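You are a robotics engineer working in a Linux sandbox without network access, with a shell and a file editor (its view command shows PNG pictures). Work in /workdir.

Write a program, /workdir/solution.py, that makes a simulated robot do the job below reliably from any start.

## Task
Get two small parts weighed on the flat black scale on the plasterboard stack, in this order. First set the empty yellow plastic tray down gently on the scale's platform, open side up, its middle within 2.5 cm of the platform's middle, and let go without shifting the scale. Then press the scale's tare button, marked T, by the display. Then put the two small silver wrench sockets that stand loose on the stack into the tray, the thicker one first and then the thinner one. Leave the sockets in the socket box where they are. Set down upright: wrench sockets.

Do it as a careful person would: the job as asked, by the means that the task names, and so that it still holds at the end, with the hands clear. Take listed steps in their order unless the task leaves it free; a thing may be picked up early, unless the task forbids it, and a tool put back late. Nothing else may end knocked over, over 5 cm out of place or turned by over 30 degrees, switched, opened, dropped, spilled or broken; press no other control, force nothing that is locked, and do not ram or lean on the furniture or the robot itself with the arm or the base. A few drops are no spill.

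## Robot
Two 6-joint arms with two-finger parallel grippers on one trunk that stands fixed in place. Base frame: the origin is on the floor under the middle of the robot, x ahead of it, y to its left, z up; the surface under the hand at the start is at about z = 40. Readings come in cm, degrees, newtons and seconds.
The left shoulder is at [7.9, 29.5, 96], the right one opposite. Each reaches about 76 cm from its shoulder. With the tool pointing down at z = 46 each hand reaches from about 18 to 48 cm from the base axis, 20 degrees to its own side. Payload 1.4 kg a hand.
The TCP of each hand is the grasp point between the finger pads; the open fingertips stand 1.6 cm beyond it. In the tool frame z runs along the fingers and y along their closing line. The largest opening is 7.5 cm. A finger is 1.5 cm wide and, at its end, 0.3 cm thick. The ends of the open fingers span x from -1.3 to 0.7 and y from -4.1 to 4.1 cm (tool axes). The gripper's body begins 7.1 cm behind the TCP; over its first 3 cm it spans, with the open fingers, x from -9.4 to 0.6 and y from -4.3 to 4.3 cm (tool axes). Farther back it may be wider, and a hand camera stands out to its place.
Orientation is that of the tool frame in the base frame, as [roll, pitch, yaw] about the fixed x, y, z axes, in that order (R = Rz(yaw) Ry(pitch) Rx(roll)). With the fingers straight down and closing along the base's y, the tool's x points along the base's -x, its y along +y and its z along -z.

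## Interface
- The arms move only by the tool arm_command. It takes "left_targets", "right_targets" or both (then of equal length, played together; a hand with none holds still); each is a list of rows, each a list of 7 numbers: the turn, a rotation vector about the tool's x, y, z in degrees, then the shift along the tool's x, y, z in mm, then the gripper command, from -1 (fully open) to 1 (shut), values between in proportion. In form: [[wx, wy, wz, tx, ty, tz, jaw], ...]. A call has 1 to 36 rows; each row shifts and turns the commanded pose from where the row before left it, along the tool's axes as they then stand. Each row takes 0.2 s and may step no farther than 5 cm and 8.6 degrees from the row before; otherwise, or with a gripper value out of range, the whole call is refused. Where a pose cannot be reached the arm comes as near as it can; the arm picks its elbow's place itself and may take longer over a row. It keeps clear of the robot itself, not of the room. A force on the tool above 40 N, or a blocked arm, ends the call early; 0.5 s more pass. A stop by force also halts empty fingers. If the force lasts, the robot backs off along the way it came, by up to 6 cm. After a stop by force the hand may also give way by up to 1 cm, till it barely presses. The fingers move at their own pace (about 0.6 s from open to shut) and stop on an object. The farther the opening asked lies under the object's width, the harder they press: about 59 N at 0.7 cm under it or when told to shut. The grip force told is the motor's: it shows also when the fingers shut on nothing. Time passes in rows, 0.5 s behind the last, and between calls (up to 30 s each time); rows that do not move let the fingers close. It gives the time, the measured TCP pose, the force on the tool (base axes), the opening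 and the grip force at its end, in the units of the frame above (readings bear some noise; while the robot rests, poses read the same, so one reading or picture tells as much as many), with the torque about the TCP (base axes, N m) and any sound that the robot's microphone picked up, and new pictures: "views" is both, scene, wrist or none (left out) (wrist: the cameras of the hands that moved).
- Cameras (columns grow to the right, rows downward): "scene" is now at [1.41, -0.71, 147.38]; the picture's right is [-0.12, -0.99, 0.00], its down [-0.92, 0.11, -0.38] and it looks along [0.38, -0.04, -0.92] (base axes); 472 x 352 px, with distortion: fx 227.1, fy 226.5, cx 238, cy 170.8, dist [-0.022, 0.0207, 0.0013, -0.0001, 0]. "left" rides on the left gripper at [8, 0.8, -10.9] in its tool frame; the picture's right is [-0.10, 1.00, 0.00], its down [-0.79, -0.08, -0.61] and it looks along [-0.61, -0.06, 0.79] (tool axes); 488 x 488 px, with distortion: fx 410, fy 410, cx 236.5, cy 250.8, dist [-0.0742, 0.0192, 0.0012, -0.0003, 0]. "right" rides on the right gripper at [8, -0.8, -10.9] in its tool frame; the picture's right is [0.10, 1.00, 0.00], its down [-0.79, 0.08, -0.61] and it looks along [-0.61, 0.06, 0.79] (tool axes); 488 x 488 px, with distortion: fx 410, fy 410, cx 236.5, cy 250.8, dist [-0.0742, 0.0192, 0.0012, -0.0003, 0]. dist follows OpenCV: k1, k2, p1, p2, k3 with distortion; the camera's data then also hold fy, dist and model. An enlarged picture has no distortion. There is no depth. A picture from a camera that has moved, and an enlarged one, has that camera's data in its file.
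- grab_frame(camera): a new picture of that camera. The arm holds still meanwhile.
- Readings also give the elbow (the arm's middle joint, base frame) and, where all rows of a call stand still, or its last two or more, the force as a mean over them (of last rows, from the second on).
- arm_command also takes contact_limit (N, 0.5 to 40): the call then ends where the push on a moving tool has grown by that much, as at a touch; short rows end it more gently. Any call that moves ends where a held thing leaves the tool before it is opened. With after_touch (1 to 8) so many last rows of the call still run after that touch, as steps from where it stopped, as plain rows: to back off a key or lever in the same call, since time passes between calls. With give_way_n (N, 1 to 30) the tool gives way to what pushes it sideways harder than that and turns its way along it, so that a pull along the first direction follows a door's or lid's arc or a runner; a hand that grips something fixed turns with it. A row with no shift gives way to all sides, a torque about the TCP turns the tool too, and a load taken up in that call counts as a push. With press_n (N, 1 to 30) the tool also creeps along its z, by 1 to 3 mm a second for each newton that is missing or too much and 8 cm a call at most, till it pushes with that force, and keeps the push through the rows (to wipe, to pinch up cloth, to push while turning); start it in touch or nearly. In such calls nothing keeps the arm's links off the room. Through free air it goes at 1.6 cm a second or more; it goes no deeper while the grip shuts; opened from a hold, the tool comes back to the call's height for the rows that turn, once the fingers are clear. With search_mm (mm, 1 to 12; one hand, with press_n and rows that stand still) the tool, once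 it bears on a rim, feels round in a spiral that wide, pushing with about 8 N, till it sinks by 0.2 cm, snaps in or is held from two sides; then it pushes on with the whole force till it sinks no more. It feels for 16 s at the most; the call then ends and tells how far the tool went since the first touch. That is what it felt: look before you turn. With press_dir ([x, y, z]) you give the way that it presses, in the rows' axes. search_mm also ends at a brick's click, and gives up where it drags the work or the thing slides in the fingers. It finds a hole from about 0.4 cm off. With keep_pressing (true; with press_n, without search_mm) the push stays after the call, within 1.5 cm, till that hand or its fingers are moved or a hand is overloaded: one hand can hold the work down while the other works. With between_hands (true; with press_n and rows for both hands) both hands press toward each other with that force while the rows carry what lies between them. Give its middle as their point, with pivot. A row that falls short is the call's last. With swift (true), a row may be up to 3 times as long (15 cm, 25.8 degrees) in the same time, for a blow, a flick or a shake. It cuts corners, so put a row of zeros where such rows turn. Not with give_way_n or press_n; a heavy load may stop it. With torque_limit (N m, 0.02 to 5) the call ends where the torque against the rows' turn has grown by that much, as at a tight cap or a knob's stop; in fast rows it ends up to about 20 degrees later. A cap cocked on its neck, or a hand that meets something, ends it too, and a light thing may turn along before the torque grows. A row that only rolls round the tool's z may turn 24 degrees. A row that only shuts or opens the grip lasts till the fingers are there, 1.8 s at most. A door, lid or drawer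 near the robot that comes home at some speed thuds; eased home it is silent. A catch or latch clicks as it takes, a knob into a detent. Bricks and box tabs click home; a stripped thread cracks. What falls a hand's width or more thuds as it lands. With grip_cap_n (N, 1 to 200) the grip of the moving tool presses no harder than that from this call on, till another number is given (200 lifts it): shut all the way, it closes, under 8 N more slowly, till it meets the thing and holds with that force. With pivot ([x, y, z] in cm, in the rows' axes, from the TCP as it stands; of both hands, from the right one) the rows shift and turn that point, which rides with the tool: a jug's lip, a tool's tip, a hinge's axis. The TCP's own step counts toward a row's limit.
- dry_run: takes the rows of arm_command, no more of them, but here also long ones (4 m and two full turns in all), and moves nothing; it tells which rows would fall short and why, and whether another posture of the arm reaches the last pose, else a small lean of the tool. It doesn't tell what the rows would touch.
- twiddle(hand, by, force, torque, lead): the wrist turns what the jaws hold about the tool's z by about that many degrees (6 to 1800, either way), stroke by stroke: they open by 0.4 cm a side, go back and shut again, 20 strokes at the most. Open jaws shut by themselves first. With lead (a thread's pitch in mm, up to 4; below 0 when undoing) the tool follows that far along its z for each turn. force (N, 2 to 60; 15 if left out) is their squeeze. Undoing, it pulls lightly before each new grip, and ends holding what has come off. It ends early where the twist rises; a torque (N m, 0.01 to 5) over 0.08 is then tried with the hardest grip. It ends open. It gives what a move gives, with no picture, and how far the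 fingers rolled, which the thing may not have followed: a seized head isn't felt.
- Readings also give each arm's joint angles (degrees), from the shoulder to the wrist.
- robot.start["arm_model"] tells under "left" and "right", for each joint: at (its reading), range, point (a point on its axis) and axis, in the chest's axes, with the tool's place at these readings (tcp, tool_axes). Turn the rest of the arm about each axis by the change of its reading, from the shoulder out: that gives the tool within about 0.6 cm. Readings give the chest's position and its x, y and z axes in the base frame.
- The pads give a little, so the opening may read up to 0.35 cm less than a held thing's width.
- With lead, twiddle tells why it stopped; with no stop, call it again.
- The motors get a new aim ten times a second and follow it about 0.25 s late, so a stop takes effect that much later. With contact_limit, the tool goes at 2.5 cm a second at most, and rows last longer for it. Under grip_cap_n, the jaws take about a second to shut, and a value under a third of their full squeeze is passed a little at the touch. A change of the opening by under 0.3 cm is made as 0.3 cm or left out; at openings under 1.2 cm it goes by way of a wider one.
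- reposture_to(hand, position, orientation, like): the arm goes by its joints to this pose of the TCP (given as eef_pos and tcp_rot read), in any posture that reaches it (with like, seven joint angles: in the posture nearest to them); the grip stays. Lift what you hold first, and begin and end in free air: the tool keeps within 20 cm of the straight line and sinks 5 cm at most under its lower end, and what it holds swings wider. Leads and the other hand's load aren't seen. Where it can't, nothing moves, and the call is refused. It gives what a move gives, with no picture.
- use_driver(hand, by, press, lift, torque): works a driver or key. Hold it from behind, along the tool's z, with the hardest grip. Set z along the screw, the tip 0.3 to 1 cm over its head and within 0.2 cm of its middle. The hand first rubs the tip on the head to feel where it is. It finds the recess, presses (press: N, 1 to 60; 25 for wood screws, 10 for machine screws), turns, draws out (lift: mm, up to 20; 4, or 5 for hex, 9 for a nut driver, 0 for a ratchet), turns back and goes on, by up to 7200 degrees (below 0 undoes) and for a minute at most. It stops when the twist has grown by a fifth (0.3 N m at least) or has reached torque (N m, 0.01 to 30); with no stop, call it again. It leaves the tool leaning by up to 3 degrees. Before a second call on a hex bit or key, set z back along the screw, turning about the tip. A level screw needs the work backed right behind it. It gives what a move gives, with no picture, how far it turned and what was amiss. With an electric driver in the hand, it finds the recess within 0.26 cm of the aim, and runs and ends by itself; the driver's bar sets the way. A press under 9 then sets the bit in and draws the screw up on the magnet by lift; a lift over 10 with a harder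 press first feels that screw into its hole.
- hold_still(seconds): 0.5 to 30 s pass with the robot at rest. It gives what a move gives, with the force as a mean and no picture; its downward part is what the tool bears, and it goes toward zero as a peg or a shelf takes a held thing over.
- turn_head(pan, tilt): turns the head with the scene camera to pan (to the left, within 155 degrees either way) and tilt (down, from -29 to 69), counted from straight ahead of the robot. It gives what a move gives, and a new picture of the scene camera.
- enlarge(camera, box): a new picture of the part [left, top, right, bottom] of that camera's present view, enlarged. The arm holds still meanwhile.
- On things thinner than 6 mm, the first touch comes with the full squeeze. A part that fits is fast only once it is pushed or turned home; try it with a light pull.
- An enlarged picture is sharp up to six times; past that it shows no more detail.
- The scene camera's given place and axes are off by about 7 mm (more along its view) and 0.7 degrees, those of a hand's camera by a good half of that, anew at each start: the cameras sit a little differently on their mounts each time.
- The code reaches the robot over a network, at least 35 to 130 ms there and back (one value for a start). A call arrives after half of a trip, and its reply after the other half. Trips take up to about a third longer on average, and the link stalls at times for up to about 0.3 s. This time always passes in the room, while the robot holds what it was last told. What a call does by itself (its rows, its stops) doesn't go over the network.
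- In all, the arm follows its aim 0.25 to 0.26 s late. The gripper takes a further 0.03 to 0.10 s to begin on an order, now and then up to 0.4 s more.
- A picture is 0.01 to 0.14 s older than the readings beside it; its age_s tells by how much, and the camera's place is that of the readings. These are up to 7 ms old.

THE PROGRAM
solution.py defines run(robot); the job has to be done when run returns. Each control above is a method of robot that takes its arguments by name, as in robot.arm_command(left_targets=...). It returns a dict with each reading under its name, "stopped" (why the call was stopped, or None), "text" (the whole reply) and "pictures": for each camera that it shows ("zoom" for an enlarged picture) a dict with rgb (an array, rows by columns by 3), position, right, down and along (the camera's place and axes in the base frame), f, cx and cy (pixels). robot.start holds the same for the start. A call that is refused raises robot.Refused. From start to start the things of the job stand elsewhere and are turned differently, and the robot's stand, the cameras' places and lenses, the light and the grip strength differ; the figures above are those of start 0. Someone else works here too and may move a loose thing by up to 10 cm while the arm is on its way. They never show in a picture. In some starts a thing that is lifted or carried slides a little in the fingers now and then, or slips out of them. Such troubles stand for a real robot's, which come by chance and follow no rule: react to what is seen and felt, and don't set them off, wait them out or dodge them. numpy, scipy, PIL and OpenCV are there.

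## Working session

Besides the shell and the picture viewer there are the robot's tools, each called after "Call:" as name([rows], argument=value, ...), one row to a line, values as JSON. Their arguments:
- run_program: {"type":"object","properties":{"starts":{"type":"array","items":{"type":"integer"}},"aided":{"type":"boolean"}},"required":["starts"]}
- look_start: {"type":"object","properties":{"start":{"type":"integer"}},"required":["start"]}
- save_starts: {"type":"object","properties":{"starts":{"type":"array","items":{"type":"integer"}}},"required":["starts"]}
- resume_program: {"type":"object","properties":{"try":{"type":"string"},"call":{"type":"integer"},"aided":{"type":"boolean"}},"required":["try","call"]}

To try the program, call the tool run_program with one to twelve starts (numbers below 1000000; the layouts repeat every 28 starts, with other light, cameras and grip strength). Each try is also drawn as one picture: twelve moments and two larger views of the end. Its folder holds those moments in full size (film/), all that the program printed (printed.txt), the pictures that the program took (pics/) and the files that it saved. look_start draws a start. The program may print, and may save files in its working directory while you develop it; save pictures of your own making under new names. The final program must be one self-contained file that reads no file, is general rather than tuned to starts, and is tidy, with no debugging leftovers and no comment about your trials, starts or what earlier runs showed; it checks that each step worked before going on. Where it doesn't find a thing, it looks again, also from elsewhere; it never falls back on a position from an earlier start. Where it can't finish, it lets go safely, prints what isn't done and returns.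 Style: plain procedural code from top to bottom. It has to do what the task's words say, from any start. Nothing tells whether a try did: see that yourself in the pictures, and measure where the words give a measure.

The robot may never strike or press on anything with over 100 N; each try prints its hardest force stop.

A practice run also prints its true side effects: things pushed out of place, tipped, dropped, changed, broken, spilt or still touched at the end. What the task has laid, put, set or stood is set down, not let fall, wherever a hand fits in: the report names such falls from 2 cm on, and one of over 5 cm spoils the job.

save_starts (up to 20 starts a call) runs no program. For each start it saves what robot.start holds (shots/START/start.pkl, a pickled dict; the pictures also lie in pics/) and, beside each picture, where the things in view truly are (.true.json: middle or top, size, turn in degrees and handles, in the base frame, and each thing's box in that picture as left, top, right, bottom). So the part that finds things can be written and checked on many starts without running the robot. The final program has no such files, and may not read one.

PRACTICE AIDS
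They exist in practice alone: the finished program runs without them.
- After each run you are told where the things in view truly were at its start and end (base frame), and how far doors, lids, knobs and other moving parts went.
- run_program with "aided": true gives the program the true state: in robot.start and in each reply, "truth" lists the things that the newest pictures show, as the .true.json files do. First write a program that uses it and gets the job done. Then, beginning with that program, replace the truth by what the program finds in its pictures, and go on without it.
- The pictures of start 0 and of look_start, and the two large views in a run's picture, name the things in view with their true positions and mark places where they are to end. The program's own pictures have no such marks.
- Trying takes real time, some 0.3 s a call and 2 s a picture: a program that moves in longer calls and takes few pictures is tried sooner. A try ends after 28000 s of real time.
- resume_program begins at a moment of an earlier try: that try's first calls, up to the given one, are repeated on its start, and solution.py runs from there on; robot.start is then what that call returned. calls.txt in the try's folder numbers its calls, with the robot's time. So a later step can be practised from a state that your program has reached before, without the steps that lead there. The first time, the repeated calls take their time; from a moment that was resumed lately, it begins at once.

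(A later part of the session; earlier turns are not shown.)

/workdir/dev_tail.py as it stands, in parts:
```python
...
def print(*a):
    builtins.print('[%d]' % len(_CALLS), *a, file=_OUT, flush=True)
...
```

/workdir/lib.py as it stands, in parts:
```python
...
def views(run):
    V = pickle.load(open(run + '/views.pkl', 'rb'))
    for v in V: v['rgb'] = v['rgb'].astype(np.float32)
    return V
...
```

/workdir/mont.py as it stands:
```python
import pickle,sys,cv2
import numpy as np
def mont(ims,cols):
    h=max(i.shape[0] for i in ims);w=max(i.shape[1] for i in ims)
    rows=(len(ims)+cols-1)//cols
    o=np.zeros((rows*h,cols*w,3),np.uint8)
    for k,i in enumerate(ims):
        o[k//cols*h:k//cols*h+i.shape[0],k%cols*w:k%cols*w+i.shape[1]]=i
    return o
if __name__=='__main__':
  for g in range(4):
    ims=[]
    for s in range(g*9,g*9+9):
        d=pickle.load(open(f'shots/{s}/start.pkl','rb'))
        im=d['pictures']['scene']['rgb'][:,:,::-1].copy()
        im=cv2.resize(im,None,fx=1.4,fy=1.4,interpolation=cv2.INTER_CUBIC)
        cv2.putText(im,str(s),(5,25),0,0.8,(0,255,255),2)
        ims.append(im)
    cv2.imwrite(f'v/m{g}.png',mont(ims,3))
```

```bash
cd /workdir && cat src/d_sockets.py; cat build.sh; cat dev_tail.py; cat dbg.py
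```

```text
# ---------------------------------------------------------------- the sockets

def clearance(bot, place, width, others):
    """The least distance from the hand, open round a socket, to the scale, the tray's walls and the other sockets."""
    edge = np.concatenate([np.linspace(a, b, 3, endpoint=False) for a, b in zip(FINGER, FINGER[1:])])
    edge = np.r_[edge, [[-1.95, 0.5, 0.25], [-2.8, 1.0, -1.5], [0.6, 2.0, -3.7], [0.6, 2.9, -5.5]]] + [0, width / 2 + 0.6, 0]
    points = outward(place, np.r_[edge, edge * [1, -1, 1], grid([6, 8, 10], [-2.5, 0, 2.5], [-9.0])])
    things = [(beyond(bot["scale"], SCALE_MIDDLE, SCALE_HALF, points), PLATFORM - 0.5),
              (np.abs(beyond(bot["tray"], 0, TRAY_HALF - 0.15, points)) - 0.15, bot["tray"][0][2] + TRAY_HEIGHT)]
    things += [(np.linalg.norm((points - foot)[:, :2], axis=1) - SOCKET_WIDTHS[0] / 2, foot[2] + SOCKET_HEIGHT)
               for foot in others]
    return min(np.maximum(aside, points[:, 2] - top).min() for aside, top in things)


def socket_grasp(foot, heading, lean):
    axes = tool_axes(heading, lean)
    return foot + 1.9 * UP - axes @ PAD, axes


def plan_socket(bot, foot, width, others):
    """Choose a hand, its place at the socket, a spot in the tray and how far the hand swings on the way."""
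    spots = outward(bot["tray"], grid(span(4.0, 0.5), span(6.0, 0.5), [TRAY_FLOOR]))
    spots = [spot for spot in spots if all(np.linalg.norm(spot - other) > 4.0 for other in others)]
    headings = sorted(range(-90, 91, 15), key=abs)
    for room, spare, hand, lean in itertools.product((0.4, 0.1, -0.3), (1.2, 0.5, 0.0), SIDE, (18, 24, 30, 36)):
        grasps = ((heading, socket_grasp(foot, heading, lean)) for heading in headings)
        heading, grasp = next(((heading, grasp) for heading, grasp in grasps if clearance(bot, grasp, width, others) > room
                               and reachable(bot, hand, grasp, spare)), (None, None))
        spots.sort(key=lambda spot: np.linalg.norm(spot - bot[hand]["shoulder"]))
        for last in () if grasp is None else (0, -15 * SIDE[hand], -30 * SIDE[hand]):
            spot = next((spot for spot in spots if clearance(bot, socket_grasp(spot, last, lean), width, others) > room + 0.3), None)
            if spot is not None and reachable(bot, hand, socket_grasp(spot, last, lean), spare):
                print('socket plan', spare, room, hand, lean, heading, inward(bot["tray"], spot).round(1), last)  # DEV
                return hand, grasp, spot, last - heading
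    give_up("a socket lies out of reach")


def see_socket(bot, hand, guess, width, reach):
    corners = outward(guess, grid([-1, 1], [-1, 1], [0]) * (reach + 1.5) + SOCKET_HEIGHT / 2 * UP)
    return follow_socket(hand_view(bot, hand, corners), guess, width, reach)


def holds_socket(bot, hand, width):
    return abs(opening_of(bot, hand) - width) < 0.45


def take_socket(bot, hand, foot, width, grasp):
    """Lead the fingers down either side of the socket by the hand's camera and shut them."""
    socket = foot, np.eye(3)
    bot[hand]["opening"] = width + 1.2
    move(bot, hand, overhead(grasp))
    for height, reach in ((7.0, 3.4), (3.0, 1.0), (2.6, 0.6)):
        seen = move(bot, hand, shifted(grasp, height * UP), 1.2) and see_socket(bot, hand, socket, width, reach)
        if not seen:
            return False
        shift = outward(seen, 1.9 * UP) - outward(socket, 1.9 * UP)
        if np.linalg.norm(shift) > reach + 0.8:
            return False
        align(bot, hand, shifted(socket, shift), socket)
        print('socket', shift.round(2), error_of(bot, hand), 'off', (hand_place(bot, hand)[0] - grasp[0]).round(2))  # DEV
        if height < 5 and np.linalg.norm((hand_place(bot, hand)[0] - grasp[0])[:2]) < 0.25:
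            break
    if not move(bot, hand, grasp, 0.6):
        return False
    seen = see_socket(bot, hand, socket, width, 0.6)  # DEV
    print('at socket', seen and (outward(seen, 1.9 * UP) - outward(socket, 1.9 * UP)).round(2), (hand_place(bot, hand)[0] - grasp[0]).round(2))  # DEV
    grip(bot, hand, 0.0, grip_cap_n=200)
    return holds_socket(bot, hand, width)


def carry_socket(bot, hand, foot, width, spot, swing):
    """Lift the socket over the tray's rim and stand it on the spot; the hand's camera checks each stage."""
    hold = relative((foot, np.eye(3)), hand_place(bot, hand))
    above = bot["tray"][0][2] + TRAY_HEIGHT + 1.2
    last = spot + yielding(bot, hand, spot)
    stops = [(np.r_[foot[:2], above], np.eye(3)), (np.r_[last[:2], above], yaw(swing)), (last, yaw(swing))]
    for index, stop in enumerate(stops):
        if not (move(bot, hand, compose(stop, hold), 1.2) and holds_socket(bot, hand, width)):
            return
        guess = compose(hand_place(bot, hand), relative(hold, ORIGIN))
        seen = see_socket(bot, hand, guess, width, 0.8)  # DEV
        print('held', seen and (outward(seen, 1.9 * UP) - outward(guess, 1.9 * UP)).round(2), guess[0].round(2), opening_of(bot, hand), true_sockets())  # DEV
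        if index:
            align_on_tray(bot, hand, hand_view(bot, hand), index == 1)
            print('now', compose(hand_place(bot, hand), relative(hold, ORIGIN))[0].round(2))  # DEV
    move(bot, hand, compose((spot, yaw(swing)), hold), 0.25)
    print('down', spot.round(2), robot_truth(bot), true_sockets())  # DEV


def load_tray(bot):
    """Stand the sockets in the tray one after the other, each time going by what the head sees there."""
    for _ in range(10):
        survey(bot)
        inside = sockets_in_tray(bot)
        if len(inside) >= len(SOCKET_WIDTHS):
            return
        loose = loose_sockets(bot, len(SOCKET_WIDTHS) - len(inside)) or give_up("a socket was not found")
        foot, width = loose[0][0], SOCKET_WIDTHS[len(inside)]
        hand, grasp, spot, swing = plan_socket(bot, foot, width, [other[0] for other in inside + loose[1:]])
        if take_socket(bot, hand, foot, width, grasp):
            carry_socket(bot, hand, foot, width, spot, swing)
        let_go(bot, hand, 1.1)
        park(bot, hand)
    give_up("the sockets would not stay in the tray")


def run(robot):
    bot = get_ready(robot)
    for hand in SIDE:
        calibrate(bot, hand)
        park(bot, hand)
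    find_scale(bot)
    print('head offset', bot["head offset"])  # DEV
    survey(bot)
    set_tray(bot)
    tare(bot)
    load_tray(bot)
    print("Done.")
#!/bin/bash
cd /workdir
cat "$@" dbg.py dev_tail.py > solution.py
python -m py_compile solution.py


# ---- development wrapper
import pickle, traceback, time, builtins
_OUT = open('out.txt', 'w')
np.set_printoptions(suppress=True, linewidth=200)
_CALLS, _NOTES = [], []
def print(*a):
    builtins.print('[%d]' % len(_CALLS), *a, file=_OUT, flush=True)
def _fmt(v): return np.round(v, 2).tolist()
class _Proxy:
    def __init__(s, r): s._r = r; s.start = r.start; s.Refused = r.Refused
    def __getattr__(s, name):
        def call(**k):
            r = getattr(s._r, name)(**k)
            _CALLS.append((name, k, r))
            if name == 'arm_command':
                h = 'left' if 'left_targets' in k else 'right'
                _MOVES.append(dict(call=len(_CALLS), hand=h, rows=k[h + '_targets'], options={a: b for a, b in k.items() if 'targets' not in a}, read={a: b for a, b in r.items() if a not in ('pictures', 'truth')}))
                extra = [l for l in r['text'].split('\n') if not l.startswith(('left_', 'right_', 'time', 'chest', 'head', 'truth')) and 'allow a turn' not in l]
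                builtins.print('   .%d' % len(_CALLS), r['time'], h[0], len(k[h + '_targets']), {a: (b if a != 'press_dir' else '') for a, b in k.items() if 'targets' not in a} or '', r[h + '_eef_pos'], 'F', r[h + '_force'], 'w', r[h + '_grip_width'], r[h + '_gripper_force'], r['stopped'] or '', extra or '', file=_OUT, flush=True)
            return r
        return call
_hand_view, _head_view = hand_view, head_view
_VIEWS = []
def hand_view(bot, hand, points=None):
    v = _hand_view(bot, hand, points)
    _VIEWS.append(dict(v, rgb=v['rgb'].astype(np.uint8), cam=hand, call=len(_CALLS), tool=hand_place(bot, hand), error=bot[hand]['error'], points=points, opening=opening_of(bot, hand), truth=_CALLS[-1][2].get('truth')))
    return v
def head_view(bot, middle, half):
    v = _head_view(bot, middle, half)
    _VIEWS.append(dict(v, rgb=v['rgb'].astype(np.uint8), cam='scene', call=len(_CALLS), middle=middle, half=half, truth=_CALLS[-1][2].get('truth')))
    return v
def _things(name):
    for c in _CALLS[::-1]:
        f = [t for t in c[2].get('truth') or [] if t['name'] == name and 'centre' in t]
        if f: return f
    return []
def true_tray():
    return ['TRUE'] + [(t['centre'], t['yaw'], t['foot_top_z']) for t in _things('tees tray')]
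def true_sockets():
    return ['TRUE'] + [(t['size'][0], t['centre'], t.get('foot_top_z')) for t in _things('wrench socket')]
def robot_truth(bot):
    if bot['robot'].start.get('truth'): bot['robot'].grab_frame(camera='scene')
    return true_tray()
def error_of(bot, hand):
    return 'err', bot[hand]['error'][0].round(2).tolist(), turn_vector(bot[hand]['error'][1]).round(1).tolist()
def true_button():
    return [t.get('now') for t in _things('mixing scale tare button')]
_move = move
def move(bot, hand, place, speed=2.5, **options):
    ok = _move(bot, hand, place, speed, **options)
    d = relative(place, hand_place(bot, hand))
    builtins.print('        miss', (hand_place(bot, hand)[0] - place[0]).round(2), turn_vector(d[1]).round(1), file=_OUT)
    return ok
_MOVES, _BOT = [], []
_get_ready = get_ready
def get_ready(robot):
    _BOT.append(_get_ready(robot))
    return _BOT[0]
_run = run
def run(robot):
    try:
        _run(_Proxy(robot))
    except Exception:
        builtins.print(traceback.format_exc()[-600:]); print(traceback.format_exc())
    pickle.dump(_VIEWS, open('views.pkl', 'wb'))
    pickle.dump((_MOVES, {a: b for a, b in robot.start.items() if a != 'pictures'}), open('moves.pkl', 'wb'))
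    os.makedirs('over', exist_ok=True)
    for i, im in enumerate(OVER):
        cv2.imwrite('over_%03d.jpg' % i, im)
# appended in development only: overlays of every fit
import os
OVER=[]
_fit=fit
def fit(view,image,shape,place,spread,reaches,least):
    p,s=_fit(view,image,shape,place,spread,reaches,least)
    im=np.clip((view['rgb'][:,:,::-1]/255.)**.7*255,0,255).astype(np.uint8).copy()
    for pl,col in ((place,(255,200,0)),(p,(0,0,255))):
        for q in outline(view,shape,pl,6.0)[1]: cv2.circle(im,tuple(np.int32(np.round(q))),1,col,-1)
    cv2.putText(im,'%d c%d s=%.2f'%(len(OVER),len(globals().get('_CALLS',[])),s),(3,18),0,0.6,(0,255,0),2)
    OVER.append(im)
    return p,s
```

```bash
cd /workdir && cat show.sh brief.sh summ.py lib.py t_show.py; ls runs | tail -30; grep -v "miss" runs/016_start21/out.txt | cut -c1-190 | sed -n 1,110p
```

```text
#!/bin/bash
# join the miss lines to their calls
awk '/^        miss/{sub(/^ +/,""); printf " %s", $0; next} {printf "\n%s", $0}' $1/out.txt | sed 's/  */ /g; s/array//g' | cut -c1-${2:-220}
#!/bin/bash
# brief.sh RUN PATTERN
for d in runs/$1_start*; do echo "== $d"; ./show.sh $d ${3:-200} | grep -a -E "$2|reach|stopped|Error|Stuck"; done
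import sys,glob,re
for d in sorted(glob.glob('runs/%s_start*'%sys.argv[1]),key=lambda s:int(s.split('start')[1])):
    t=open(d+'/out.txt').read(); L=t.split('\n'); out=[]
    for i,l in enumerate(L):
        if 'socket plan' in l: out.append('plan '+' '.join(l.split('socket plan')[1].split()))
        elif 'tray in scale' in l: out.append('T'+''.join(re.findall(r'\[[^\]]*\]',l)[1:2]).replace(' 0.  ]',']').replace('  ',' '))
        elif re.match(r'\[\d+\] down',l):
            m=[x for x in L[:i] if x.startswith('        miss')][-1]; out.append('down z%+.2f'%float(re.findall(r'-?\d+\.\d*',m)[2]))
        elif 'pressed' in l: out.append('press')
        elif l.startswith('   .') and re.search(r'left the|slip|stopp|force|blocked|thud|short|Force|FORCE',l.split(' w ')[-1]): out.append('!!'+l.split()[0]+' '+l.split(' w ')[-1][:110])
        elif 'Done' in l or 'Stuck' in l or 'Error' in l or 'Not done' in l: out.append(l[:100])
    print(d[9:],' | '.join(out))
import pickle, glob, sys, os
exec(open('/workdir/src/a_base.py').read()); exec(open('/workdir/src/b_find.py').read())
exec(open('/workdir/dbg.py').read())
from mont import mont
np.set_printoptions(suppress=True, linewidth=200, precision=2)
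def views(run):
    V = pickle.load(open(run + '/views.pkl', 'rb'))
    for v in V: v['rgb'] = v['rgb'].astype(np.float32)
    return V
def things(v, name):
    return [t for t in v['truth'] or [] if t['name'] == name]
def bgr(v, g=0.7):
    return np.clip((v['rgb'][:, :, ::-1] / 255.) ** g * 255, 0, 255).astype(np.uint8).copy()
from lib import *
V=views(sys.argv[1]); lo,hi=int(sys.argv[2]),int(sys.argv[3]); cols=int(sys.argv[4]); sc=float(sys.argv[5])
ims=[]
for v in V:
    if lo<=v['call']<=hi:
        im=cv2.resize(bgr(v),None,fx=sc,fy=sc,interpolation=cv2.INTER_AREA); cv2.putText(im,str(v['call']),(3,16),0,.55,(0,255,0),2); ims.append(im)
cv2.imwrite('v/a.png',mont(ims,cols))
011_start3
012_start1
012_start13
012_start18
012_start3
012_start4
012_start6
013_start1
013_start13
013_start4
014_start0
014_start13
015_start10
015_start11
015_start12
015_start14
015_start5
015_start7
015_start8
015_start9
016_start15
016_start16
016_start17
016_start19
016_start20
016_start21
016_start22
016_start23
016_start24
016_start25
   .1 2.0 l 7  [23.92, 22.19, 61.99] F [-0.4, 0.6, 3.7] w 7.49 0.0  
   .3 4.7 l 9  [29.63, 44.99, 72.09] F [-3.4, -2.8, 2.4] w 7.49 0.0  
   .4 7.7 r 10  [23.67, -22.17, 61.92] F [0.9, 0.5, -0.3] w 7.49 0.0  
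   .6 10.4 r 9  [29.57, -44.89, 71.65] F [-1.7, 1.1, 1.7] w 7.49 0.0  
[10] head offset -0.684320994255785
[13] spare 2.0 right 0 0.0 31
   .14 15.6 r 12  [49.47, -28.07, 57.13] F [2.2, -1.0, -0.8] w 7.49 0.0  
   .15 17.6 r 7  [43.75, -28.47, 50.9] F [1.0, 0.3, 1.8] w 7.49 0.1  
[16] on tray ('err', [0.5, 0.91, -1.06], [0.6, 0.6, -2.1])
   .17 19.6 r 6  [48.59, -29.26, 47.5] F [-4.0, 0.7, 6.4] w 7.49 0.1  
[18] on tray ('err', [0.54, 0.87, -0.94], [0.2, 0.7, -2.4])
   .19 21.6 r 6  [52.93, -28.99, 42.94] F [-3.3, -0.9, 5.2] w 7.49 0.0  
[20] on tray ('err', [0.79, 0.59, -1.02], [-0.1, 0.9, -2.1])
   .21 23.2 r 2  [53.0, -29.02, 42.97] F [0.3, 0.0, 1.4] w 1.99 0.1  
   .22 24.5 r 2 {'grip_cap_n': 200} [52.98, -28.98, 42.96] F [0.6, -0.5, 1.5] w 0.24 56.9  
   .23 25.9 r 4  [52.03, -29.18, 46.95] F [4.0, 0.0, -7.8] w 0.24 57.0  
[24] tray [  2.8  -26.14   2.19] [-0.2  1.4 -0.7] 0.24 ['TRUE', ([51.4, -19.4, 46.1], -179.0, [43.7, 48.6])]
   .25 29.1 r 12  [51.03, -16.33, 47.36] F [0.0, -0.6, -0.3] w 0.24 56.8  
[26] tray [  1.73 -13.73   2.19] [-2.4  0.5 -0.2] 0.24 ['TRUE', ([50.5, -7.0, 45.7], -178.0, [42.9, 48.5])]
   .27 32.3 r 12  [49.26, -3.16, 47.01] F [-6.9, -5.4, 6.8] w 0.24 57.2  
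[28] tray [-0.05 -0.9   2.  ] [-1.5  0.4  0.3] 0.24 ['TRUE', ([48.9, 5.8, 45.4], -178.0, [42.7, 48.0])]
   .29 33.5 r 2  [49.53, -2.18, 46.15] F [-8.9, -5.5, 9.8] w 0.24 56.7  
[30] tray [0.26 0.14 1.36] [-0.2  0.5 -0.5] 0.24 ['TRUE', ([49.3, 6.9, 44.7], -179.0, [42.0, 47.4])]
   .31 34.8 r 2  [50.28, -1.52, 46.0] F [0.1, 0.5, 1.2] w 0.24 57.0  
[32] tray [0.98 0.71 1.28] [ 0.4 -0.2 -0.2] 0.24 ['TRUE', ([50.0, 7.5, 44.6], -178.0, [41.8, 47.5])]
   .33 37.4 r 9  [50.34, -1.53, 45.81] F [0.3, -0.8, 5.9] w 0.24 56.9  
[34] down ['TRUE', ([50.0, 7.5, 44.6], -178.0, [41.8, 47.5])]
   .35 39.5 r 2  [50.4, -1.63, 45.87] F [-0.5, 0.0, 0.4] w 0.7 0.0  
   .36 40.7 r 2  [50.4, -1.63, 45.87] F [-0.5, -0.6, -0.1] w 2.2 0.1  
   .37 42.7 r 7  [49.46, -2.3, 50.13] F [3.2, 3.0, -5.4] w 2.2 0.0  
   .38 44.2 r 4  [46.54, -2.55, 56.49] F [1.0, 0.8, -1.0] w 2.2 0.0  
   .39 48.3 r 17  [31.02, -45.39, 70.99] F [-0.1, 1.4, -0.8] w 2.2 0.1  
[49] tray in scale [ 0.65 -0.79  0.  ] 0.6 ['TRUE', ([50.0, 7.5, 44.0], -178.0, [41.8, 46.3])]
[49] button plan 2.0 15 left
   .50 57.4 l 13  [41.45, 20.75, 57.1] F [-0.4, 1.0, 2.1] w 0.0 38.9  
   .51 59.1 l 5  [42.3, 19.85, 52.63] F [-2.1, 1.0, 5.3] w 0.0 37.8  
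[52] on tray ('err', [0.82, 2.24, -0.67], [-1.0, 2.9, 1.2])
[52] button 0.98 ('err', [0.78, 1.4, -0.46], [-1.0, 2.9, 1.2]) off [-1.04  1.62  8.73]
   .53 61.1 l 6  [43.69, 18.21, 47.05] F [-1.2, 1.5, 2.9] w 0.0 38.5  
[54] on tray ('err', [0.76, 1.25, -0.34], [-0.7, 3.1, 1.8])
[54] button 0.92 ('err', [0.72, 1.57, -0.42], [-0.7, 3.1, 1.8]) off [0.37 0.11 3.03]
   .55 62.5 l 3  [43.54, 17.94, 45.09] F [-0.9, 0.2, 3.3] w 0.0 38.4  
[56] on tray ('err', [0.76, 1.22, -0.26], [-1.1, 3.3, 1.8])
[56] button 0.97 ('err', [0.67, 1.53, -0.31], [-1.1, 3.3, 1.8]) off [ 0.29 -0.22  0.99]
   .57 63.7 l 2  [43.4, 18.09, 44.74] F [-1.1, 0.7, 3.9] w 0.0 38.3  
[58] on tray ('err', [0.79, 1.09, -0.33], [-1.2, 3.3, 2.0])
[58] button 0.96 ('err', [0.71, 1.39, -0.39], [-1.2, 3.3, 2.0]) off [ 0.09 -0.2   0.73]
   .59 65.7 l 6 {'press_n': 3, 'press_dir': ''} [43.58, 18.07, 43.82] F [-3.5, -0.2, 7.5] w 0.0 39.5  ['heard: click']
[59] pressed [ 0.27 -0.22 -0.18] 1
   .60 66.9 l 3  [42.2, 18.25, 45.52] F [2.9, -0.6, -6.9] w 0.0 38.6  
   .61 68.8 l 6  [41.13, 19.26, 57.34] F [1.0, -0.7, -3.9] w 0.0 38.5  
   .62 71.6 l 11  [30.95, 43.71, 71.63] F [0.6, -0.3, -2.4] w 0.0 38.3  
[72] tray in scale [ 0.65 -0.8   0.  ] 0.7 ['TRUE', ([50.0, 7.5, 44.0], -178.0, [41.8, 46.3])]
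[72] display 1.16 2.9
[89] hole [38.2 25.9 40. ] 1.81 0.65
[90] hole [38.3 26.  40. ] 1.78 0.79
[91] hole [38.2 25.9 40. ] 1.89 0.64
[91] hole [46.2 59.  40. ] 2.02 0.64
[91] socket plan 1.2 0.4 left 36 15 [-3.5  5.5  0.4] 0
   .92 90.1 l 10  [44.16, 57.47, 57.39] F [-1.3, -1.8, 4.2] w 3.81 0.1  
   .93 91.8 l 7  [46.35, 58.18, 53.66] F [0.0, 0.7, 0.5] w 3.81 0.0 stopped in row 6 (left hand): the force on the tool passed its limit at 40 N (the readings are from after the stop); the c
   .94 92.8 l 2  [46.26, 58.14, 53.59] F [0.0, -0.5, 0.4] w 4.2 0.0  ['stops so far: 1, the hardest at 40 N']
   .95 94.0 l 2  [46.32, 58.05, 53.6] F [-0.5, -0.2, 1.4] w 4.9 0.1  ['stops so far: 1, the hardest at 40 N']
   .96 96.1 l 7  [46.01, 57.82, 58.63] F [2.6, 2.1, -3.2] w 4.9 0.0  ['stops so far: 1, the hardest at 40 N']
   .97 98.5 l 9  [30.82, 43.4, 72.04] F [3.0, 2.4, -4.0] w 4.9 0.0  ['stops so far: 1, the hardest at 40 N']
[117] hole [38.2 25.9 40. ] 1.85 0.64
[118] hole [38.3 26.  40. ] 1.78 0.78
[119] hole [38.2 25.9 40. ] 1.86 0.64
[120] hole [35.4 37.7 40. ] 1.53 0.75
[120] socket plan 1.2 0.4 left 18 0 [-4.   5.5  0.4] 0
   .121 112.7 l 11  [37.07, 24.64, 57.18] F [-0.9, 1.0, 3.0] w 3.81 0.1  ['stops so far: 1, the hardest at 40 N']
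   .122 114.7 l 7  [38.62, 24.51, 49.1] F [-0.6, 0.5, 4.8] w 3.81 0.0  ['stops so far: 1, the hardest at 40 N']
[123] socket support 0.9 0.87 [-0.3  2.4 -0. ]
[123] socket [ 0.63  0.31 -0.14] ('err', [1.25, 1.09, -0.75], [-1.2, 3.3, 2.0]) off [-0.63 -0.32  6.9 ]
   .124 116.4 l 4  [39.12, 24.84, 45.05] F [0.2, -0.6, 3.5] w 3.81 0.1  ['stops so far: 1, the hardest at 40 N']
[125] socket support 0.68 0.83 [0.3 0.7 0. ]
[125] socket [0.02 0.13 0.09] ('err', [1.31, 0.96, -0.66], [-1.2, 3.3, 2.0]) off [-0.16 -0.13  2.75]
   .126 118.2 l 5  [38.97, 25.08, 42.18] F [-0.9, -0.8, 3.2] w 3.81 0.0  ['stops so far: 1, the hardest at 40 N']
[127] socket support 0.42 0.87 [0.4 3.2 0. ]
[127] at socket [ 0.04 -0.06  0.05] [-0.3   0.13 -0.1 ]
   .128 119.7 l 2 {'grip_cap_n': 200} [39.0, 25.08, 42.17] F [-0.3, -0.1, 3.0] w 2.45 57.2  ['stops so far: 1, the hardest at 40 N']
   .129 121.3 l 5  [38.35, 25.23, 47.57] F [1.1, 0.3, -3.7] w 2.45 57.0  ['stops so far: 1, the hardest at 40 N']
[130] socket support 0.56 0.39 [1.8 5.5 0.2]
[130] held None [37.46 26.04 45.42] 2.45 ['TRUE', (2.6, [38.8, 25.6, 46.6], [45.3, 48.0]), (2.3, [36.7, 37.1, 41.3], [40.0, 42.6])]
   .131 125.0 l 14  [47.0, 12.52, 47.8] F [1.1, 0.2, -0.3] w 2.45 56.6  ['stops so far: 1, the hardest at 40 N']
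[132] socket support 0.38 0.37 [-1.7  2.1  0. ]
[132] held None [46.15 13.33 45.64] 2.45 ['TRUE', (2.6, [47.6, 13.7, 46.8], [45.4, 48.1]), (2.3, [36.7, 37.1, 41.3], [40.0, 42.6])]
[133] on tray ('err', [0.99, 5.22, 1.08], [0.0, 5.4, 7.2])
[133] now [47.76 12.34 45.54]
   .134 126.8 l 4  [45.91, 13.07, 44.05] F [-5.9, 2.3, 10.4] w 2.45 56.9  ['stops so far: 1, the hardest at 40 N']
[135] socket support 0.6 0.78 [-0.4  3.8 -0.1]
[135] held [ 0.24  0.1  -0.02] [46.56 12.94 41.75] 2.45 ['TRUE', (2.6, [46.5, 14.2, 43.2], [41.8, 44.6]), (2.3, [36.7, 37.1, 41.3], [40.0, 42.6])]
[136] now [46.56 12.94 41.75]
   .137 129.6 l 9  [45.86, 13.01, 43.91] F [4.0, -1.2, 8.2] w 2.45 56.8  ['stops so far: 1, the hardest at 40 N']
[138] down [45.13 13.54 40.4 ] ['TRUE', ([51.4, 2.0, 44.0], -172.0, [41.8, 46.3])] ['TRUE', (2.6, [46.5, 14.2, 43.2], [41.8, 44.5]), (2.3, [36.7, 37.1, 41.3], [40.0, 42.6])]
   .139 131.3 l 2  [45.98, 13.01, 44.17] F [1.1, -0.1, 0.3] w 2.83 0.1  ['stops so far: 1, the hardest at 40 N']
   .140 132.3 l 2  [45.97, 13.04, 44.16] F [-1.5, 1.0, 2.6] w 3.53 0.1  ['stops so far: 1, the hardest at 40 N']
   .141 134.3 l 7  [43.77, 14.04, 47.83] F [0.1, -0.8, -3.6] w 3.53 0.0  ['stops so far: 1, the hardest at 40 N']
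   .142 136.0 l 5  [42.26, 13.82, 57.02] F [3.5, -1.1, -3.7] w 3.53 0.1  ['stops so far: 1, the hardest at 40 N']
   .143 139.2 l 13  [30.2, 44.8, 72.24] F [0.3, -0.3, -2.2] w 3.53 0.1  ['stops so far: 1, the hardest at 40 N']
[151] hole [35.5 37.7 40. ] 1.54 0.76
[151] hole [46.  15.3 40. ] 1.83 0.75
[152] hole [35.4 37.7 40. ] 1.54 0.74
[153] hole [45.9 15.3 40. ] 1.83 0.74
[154] hole [46.5 58.7 40. ] 1.65 0.62
[154] socket plan 1.2 0.4 left 36 15 [-3.   5.5  0.4] 0
   .155 144.7 l 10  [43.09, 57.93, 57.01] F [1.0, 0.8, 0.9] w 3.85 0.0  ['stops so far: 1, the hardest at 40 N']
   .156 146.6 l 7  [45.59, 59.59, 53.46] F [1.0, 1.6, 0.4] w 3.85 0.2 stopped in row 7 (left hand): the force on the tool passed its limit at 40 N (the readings are from after the stop); the
   .157 147.9 l 2  [45.58, 59.59, 53.47] F [1.2, 0.3, 1.4] w 4.23 0.1  ['stops so far: 2, the hardest at 40 N']
   .158 149.3 l 2  [45.62, 59.44, 53.5] F [0.5, 1.0, 3.1] w 4.93 0.0  ['stops so far: 2, the hardest at 40 N']
```

```bash
cd /workdir && cat > t_truth.py <<'E'
from lib import *
V=views(sys.argv[1]); last=None
for v in V:
    if not v['truth']: continue
    s=[(t['name'][:12],t.get('centre') or t.get('top') ,t.get('yaw')) for t in v['truth'] if any(k in t['name'] for k in sys.argv[2:])]
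    if s!=last and s: print(v['call'],v['cam'],s)
    last=s or last
E
python t_truth.py runs/016_start21 tray | head -40; python - <<'E'
import sys; sys.path.insert(0,'/workdir')
from lib import *
V=views('/workdir/runs/016_start22')
print(V[3]['truth'])
E
cat runs/016_start21/printed.txt | head -20; ls runs/016_start21 | grep -v over_
```

```text
2 left [('tees tray', [52.4, -19.0, 42.2], -178.0), ('tees tray', [52.4, -19.0, 40.3], -178.0)]
24 scene [('tees tray', [51.4, -19.4, 46.1], -179.0), ('tees tray', [51.3, -19.4, 44.2], -179.0)]
26 scene [('tees tray', [50.5, -7.0, 45.7], -178.0), ('tees tray', [50.6, -7.1, 43.8], -178.0)]
28 scene [('tees tray', [48.9, 5.8, 45.4], -178.0), ('tees tray', [49.0, 5.8, 43.5], -178.0)]
30 scene [('tees tray', [49.3, 6.9, 44.7], -179.0), ('tees tray', [49.4, 6.9, 42.8], -179.0)]
32 scene [('tees tray', [50.0, 7.5, 44.6], -178.0), ('tees tray', [50.1, 7.5, 42.7], -178.0)]
40 scene [('tees tray', [50.0, 7.5, 44.0], -178.0), ('tees tray', [50.0, 7.5, 42.1], -178.0)]
132 left [('tees tray', [51.3, 2.5, 44.0], -172.0), ('tees tray', [51.3, 2.5, 42.1], -172.0)]
135 left [('tees tray', [51.4, 2.0, 44.0], -172.0), ('tees tray', [51.4, 2.0, 42.1], -172.0)]
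144 scene [('tees tray', [51.5, 1.4, 44.0], -171.0), ('tees tray', [51.5, 1.4, 42.1], -171.0)]
[{'name': 'tees tray', 'centre': [48.7, -21.8, 42.2], 'size': [14.0, 20.0, 4.5], 'yaw': -178.0, 'tilt': 0, 'foot_top_z': [40.0, 44.5]}, {'name': 'mixing scale pan', 'top': [49.0, 3.2, 41.8], 'size': [14.6, 14.0], 'yaw': -178.0}, {'name': 'mixing scale tare button', 'centre': [43.3, 13.4, 41.9], 'handles': [[43.3, 13.4, 42.1]], 'moves': 'slides', 'axis': [0.0, 0.0, -1.0], 'now': -0.0, 'shut_open': [0.0, 0.2]}, {'name': 'wrench socket', 'centre': [47.0, 19.0, 41.3], 'size': [2.6, 2.6, 2.6], 'yaw': -180.0, 'tilt': 0, 'foot_top_z': [40.0, 42.6]}, {'name': 'tees tray', 'top': [48.7, -21.8, 40.3], 'size': [12.8, 18.8], 'yaw': -178.0}, {'name': 'wrench socket', 'centre': [32.4, 30.7, 41.3], 'size': [2.3, 2.3, 2.6], 'yaw': 107.0, 'tilt': 0, 'foot_top_z': [40.0, 42.6]}, {'name': 'twin and earth drum', 'centre': [44.2, 49.0, 45.5], 'size': [20.0, 20.0, 11.0], 'yaw': -150.0, 'tilt': 0, 'foot_top_z': [40.0, 51.0]}, {'name': 'battery pack', 'centre': [53.4, -57.9, 43.8], 'size': [7.6, 11.6, 5.7], 'yaw': -176.0, 'tilt': 89, 'foot_top_z': [40.0, 47.7]}, {'name': 'grey wire offcut', 'centre': [52.9, 37.7, 40.7], 'corners': [[64.9, 25.1, 40.3], [69.0, 35.0, 40.3], [42.1, 51.0, 40.5], [39.7, 37.2, 41.4]], 'top_z': 41.4}]
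Traceback (most recent call last):
  File "solution.py", line 1031, in run
    _run(_Proxy(robot))
    ~~~~^^^^^^^^^^^^^^^
  File "solution.py", line 954, in run
    load_tray(bot)
    ~~~~~~~~~^^^^^
  File "solution.py", line 941, in load_tray
    give_up("the sockets would not stay in the tray")
    ~~~~~~~^^^^^^^^^^^^^^^^^^^^^^^^^^^^^^^^^^^^^^^^^^
  File "solution.py", line 48, in give_up
    raise Stuck(reason)
<run_path>.Stuck: the sockets would not stay in the tray

calls.txt
film
film.png
moves.pkl
out.txt
over
pics
printed.txt
solution.py
views.pkl
```

```bash
cd /workdir && python t_show.py runs/016_start21 40 91 6 0.55
```

```text
(no output)
```

View /workdir/v/a.png

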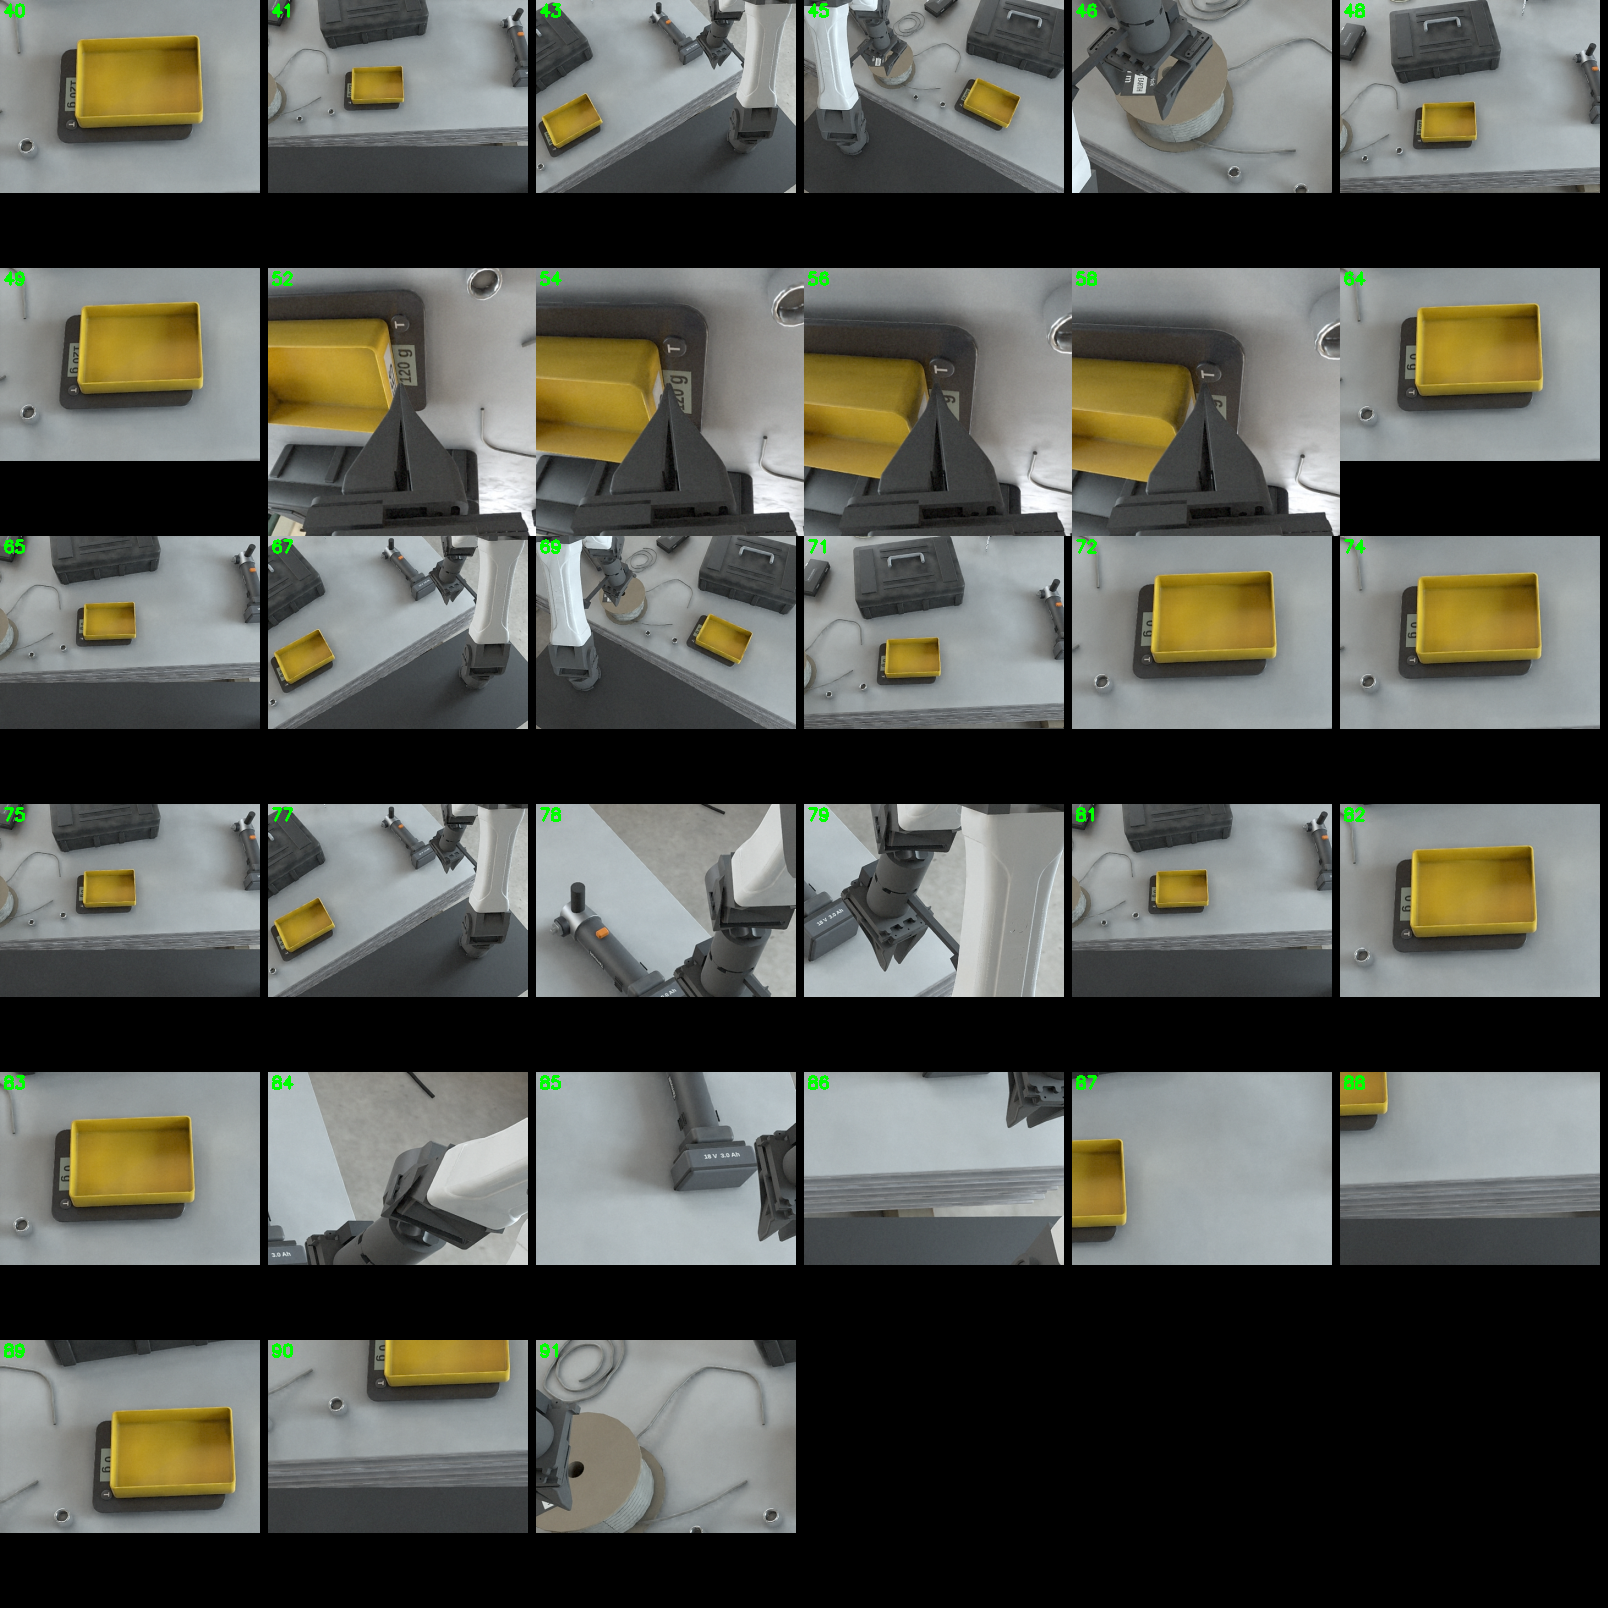

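```bash
cd /workdir && python t_truth.py runs/016_start22 tray pan tare | cut -c1-250 | head -14; ./show.sh runs/016_start22 200 | sed -n 6,32p
```

```text
2 left [('tees tray', [48.7, -21.8, 42.2], -178.0), ('mixing scale', [49.0, 3.2, 41.8], -178.0), ('mixing scale', [43.3, 13.4, 41.9], None), ('tees tray', [48.7, -21.8, 40.3], -178.0)]
24 scene [('tees tray', [48.0, -21.8, 46.2], -178.0), ('mixing scale', [49.0, 3.2, 41.8], -178.0), ('mixing scale', [43.3, 13.4, 41.9], None), ('tees tray', [48.0, -21.8, 44.3], -178.0)]
26 scene [('tees tray', [48.9, -11.1, 46.2], -178.0), ('mixing scale', [49.0, 3.6, 41.8], -179.0), ('mixing scale', [43.4, 13.9, 41.9], None), ('tees tray', [49.0, -11.2, 44.3], -178.0)]
28 scene [('tees tray', [48.7, 0.8, 46.1], -178.0), ('mixing scale', [49.0, 3.6, 41.8], -179.0), ('mixing scale', [43.4, 13.9, 41.9], None), ('tees tray', [48.7, 0.8, 44.2], -178.0)]
30 scene [('tees tray', [49.3, 2.0, 45.4], -178.0), ('mixing scale', [49.0, 3.6, 41.8], -179.0), ('mixing scale', [43.4, 13.9, 41.9], None), ('tees tray', [49.4, 2.0, 43.5], -178.0)]
32 scene [('tees tray', [49.3, 2.1, 44.6], -178.0), ('mixing scale', [49.0, 3.6, 41.8], -179.0), ('mixing scale', [43.4, 13.9, 41.9], None), ('tees tray', [49.3, 2.1, 42.7], -178.0)]
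40 scene [('tees tray', [48.7, 2.0, 44.0], -178.0), ('mixing scale', [49.0, 3.6, 41.8], -179.0), ('mixing scale', [43.4, 13.9, 41.9], None), ('tees tray', [48.7, 2.0, 42.1], -178.0)]
99 left [('tees tray', [48.7, 2.0, 44.0], -178.0), ('mixing scale', [49.0, 3.6, 41.8], -179.0), ('tees tray', [48.7, 2.0, 42.1], -178.0)]
107 scene [('tees tray', [48.7, 2.0, 44.0], -178.0), ('mixing scale', [49.0, 3.6, 41.8], -179.0), ('mixing scale', [43.4, 13.9, 41.9], None), ('tees tray', [48.7, 2.0, 42.1], -178.0)]
[10] head offset -1.2448110864753257
[13] spare 2.0 right 0 0.0 20
 .14 13.9 r 11 [45.5, -32.2, 57.11] F [-1.3, -0.1, 3.1] w 7.5 0.0 miss [-0.21 -0.12 0.11] [ 0. 0.2 -0.2]
 .15 16.1 r 8 [39.54, -32.15, 50.84] F [0.5, 0.3, 2.4] w 7.5 0.0 miss [ 0.11 0.04 -0.16] [-0.2 0.3 0.1]
[16] on tray ('err', [1.19, -0.09, -0.49], [-2.3, 2.4, -3.2])
 .17 17.7 r 5 [44.4, -31.84, 47.82] F [-2.0, -0.5, 3.9] w 7.5 0.1 miss [-0.32 0.25 -0.18] [-0.2 -0.1 -0. ]
[18] on tray ('err', [1.22, -0.56, -0.45], [-2.0, 2.5, -3.2])
 .19 19.6 r 6 [48.59, -31.17, 43.39] F [-3.8, -0.5, 5.1] w 7.5 0.1 miss [-0.15 0.38 -0.15] [-0.2 0.4 -0.1]
[20] on tray ('err', [1.25, -0.78, -0.53], [-1.1, 2.7, -3.0])
 .21 21.1 r 2 [48.52, -31.27, 43.34] F [-3.5, 0.7, 3.7] w 2.03 0.0 
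 .22 22.2 r 2 {'grip_cap_n': 200} [48.54, -31.21, 43.32] F [-2.8, -0.3, 4.2] w 0.25 56.6 
 .23 23.6 r 4 [47.97, -31.22, 47.46] F [2.3, -0.3, -4.8] w 0.25 56.4 miss [-0.57 -0.01 -0.44] [0.3 0.9 0. ]
[24] tray [ -0.9 -23.61 2.32] [-0.2 0.9 0. ] 0.25 ['TRUE', ([48.0, -21.8, 46.2], -178.0, [43.7, 48.7])]
 .25 26.3 r 10 [48.75, -19.83, 47.91] F [-4.0, -1.7, 3.0] w 0.25 57.5 miss [-0.01 -0.42 0.1 ] [ 1.2 -0.1 -0.5]
[26] tray [ 0.23 -13. 2.18] [-3.7 -0.1 -0.1] 0.25 ['TRUE', ([48.9, -11.1, 46.2], -178.0, [43.3, 49.0])]
 .27 29.2 r 11 [48.39, -7.36, 47.6] F [-5.1, -3.0, 4.0] w 0.25 57.1 miss [-0.15 -0.29 0.02] [ 0.4 0.1 -0.2]
[28] tray [ 0.05 -0.98 2.12] [-1.9 0.1 -0.1] 0.25 ['TRUE', ([48.7, 0.8, 46.1], -178.0, [43.6, 48.5])]
 .29 30.4 r 2 [48.95, -6.17, 46.73] F [-9.4, -5.2, 8.4] w 0.25 57.2 miss [-0.02 -0. 0. ] [ 0.1 -0.2 -0. ]
[30] tray [0.69 0.24 1.49] [-0.1 -0.2 -0.3] 0.25 ['TRUE', ([49.3, 2.0, 45.4], -178.0, [43.0, 47.9])]
 .31 31.5 r 2 [48.95, -6.05, 45.77] F [-8.0, -4.8, 6.9] w 0.25 56.7 miss [ 0.02 0.03 -0.15] [-0. 0.2 0.1]
[32] tray [0.61 0.4 0.65] [0.7 0.2 0.2] 0.25 ['TRUE', ([49.3, 2.1, 44.6], -178.0, [42.2, 47.0])]
 .33 33.2 r 5 [48.49, -6.15, 45.42] F [6.2, 2.1, -4.5] w 0.25 56.7 miss [0.19 0.26 0.2 ] [-0.4 0. 0. ]
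[34] down ['TRUE', ([48.7, 2.0, 44.2], -178.0, [41.8, 46.6])]
 .35 34.3 r 2 [48.52, -6.11, 45.49] F [1.4, -0.7, -0.5] w 0.69 0.0 
 .36 35.4 r 2 [48.52, -6.08, 45.49] F [1.1, 0.8, -0.8] w 2.29 0.0 
 .37 37.4 r 7 [48.47, -6.16, 50.68] F [5.4, 2.8, -6.3] w 2.29 0.3 miss [-0.05 -0.08 -0.31] [-0. 0. -0.1]
 .38 38.8 r 4 [46.78, -6.21, 57.03] F [4.1, 2.2, -4.9] w 2.29 0.1 miss [-0.01 0.19 0.01] [-0.1 0.2 -0.1]
```

```bash
cd /workdir && for d in runs/01[3456]_start*; do echo -n "$d "; python t_truth.py $d pan | sed 's/mixing scale//; s/scene//; s/right//; s/left//' | tr '\n' ' ' | cut -c1-260; echo; done
```

```text
runs/013_start1 2  [('', [49.0, 8.2, 41.8], -178.0)] 

runs/013_start13 2  [('', [49.0, 3.2, 41.8], -178.0)] 

runs/013_start4 2  [('', [44.1, 3.2, 41.8], -178.0)] 

runs/014_start0 2  [('', [49.0, 3.2, 41.8], -178.0)] 

runs/014_start13 2  [('', [49.0, 3.2, 41.8], -178.0)] 

runs/015_start10 2  [('', [54.0, 3.2, 41.8], -178.0)] 

runs/015_start11 2  [('', [49.0, 3.2, 41.8], -178.0)] 

runs/015_start12 2  [('', [44.1, 3.2, 41.8], -178.0)] 

runs/015_start14 2  [('', [49.1, 3.2, 41.8], -178.0)] 

runs/015_start5 2  [('', [49.0, -1.8, 41.8], -178.0)] 

runs/015_start7 2  [('', [49.0, 3.2, 41.8], -178.0)] 

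runs/015_start8 2  [('', [49.0, 8.2, 41.8], -178.0)] 

runs/015_start9 2  [('', [49.0, 3.2, 41.8], -178.0)] 

runs/016_start15 2  [('', [49.0, -1.8, 41.8], -178.0)] 

runs/016_start16 2  [('', [49.1, 3.2, 41.8], -178.0)] 

runs/016_start17 2  [('', [44.0, 3.2, 41.8], -178.0)] 

runs/016_start19 2  [('', [44.0, 3.2, 41.8], -178.0)] 

runs/016_start20 2  [('', [49.0, 8.2, 41.8], -178.0)] 

runs/016_start21 2  [('', [49.0, 8.2, 41.8], -178.0)] 

runs/016_start22 2  [('', [49.0, 3.2, 41.8], -178.0)] 26  [('', [49.0, 3.6, 41.8], -179.0)] 

runs/016_start23 2  [('', [44.1, 3.2, 41.8], -178.0)] 

runs/016_start24 2  [('', [54.1, 3.2, 41.8], -178.0)] 

runs/016_start25 2  [('', [49.0, 3.2, 41.8], -178.0)] 
```

```bash
cd /workdir && cp solution.py dev_last.py && python - <<'E'
import pickle, numpy as np
M,_=pickle.load(open('runs/016_start22/moves.pkl','rb'))
m=[m for m in M if m['call']==25][0]
print(np.round(m['rows'],2))
open('solution.py','w').write('''
ROWS=%r
def show(r):
    t=r.get('truth') or []
    print(r.get('time'), r.get('right_eef_pos'), r.get('right_tcp_rot'), [(x.get('centre') or x.get('top'), x.get('yaw'), x.get('tilt'), x.get('foot_top_z')) for x in t if x['name']=='mixing scale pan' or (x['name']=='tees tray' and 'centre' in x)], [l for l in r['text'].split('\\n') if 'heard' in l])
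def run(robot):
    for k in range(0,10,2):
        show(robot.arm_command(right_targets=ROWS[k:k+2], views='scene'))
''' % (m['rows'],))
E
sed -n 20,28p runs/016_start22/calls.txt | cut -c1-150
```

```text
[[ 3.900e-01  1.300e-01  2.000e-02 -1.700e+00  3.850e+00 -2.700e-01
   1.000e+00]
 [-3.000e-02 -1.400e-01  2.000e-02 -7.800e-01  8.560e+00 -3.600e-01
   1.000e+00]
 [ 2.000e-02  6.800e-01 -2.000e-02  7.780e+00  1.276e+01  2.120e+00
   1.000e+00]
 [ 4.000e-02  4.700e-01 -2.000e-02  5.880e+00  1.586e+01  1.380e+00
   1.000e+00]
 [-1.000e-02 -1.500e-01  1.000e-02 -5.600e-01  1.805e+01 -8.000e-01
   1.000e+00]
 [-1.000e-02 -1.600e-01  1.000e-02 -5.600e-01  1.806e+01 -7.900e-01
   1.000e+00]
 [-1.000e-02 -1.400e-01  1.000e-02 -5.000e-01  1.630e+01 -7.000e-01
   1.000e+00]
 [-1.000e-02 -1.100e-01  1.000e-02 -4.000e-01  1.294e+01 -5.500e-01
   1.000e+00]
 [-1.000e-02 -8.000e-02  1.000e-02 -1.800e-01  8.320e+00 -4.000e-01
   1.000e+00]
 [ 0.000e+00 -2.000e-02  0.000e+00 -1.500e-01  2.850e+00 -8.000e-02
   1.000e+00]]
20 19.7 s grab_frame
21 21.1 s arm_command
22 22.2 s arm_command
23 23.6 s arm_command
24 23.7 s enlarge
25 26.3 s arm_command
26 26.4 s enlarge
27 29.2 s arm_command
28 29.3 s enlarge
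```

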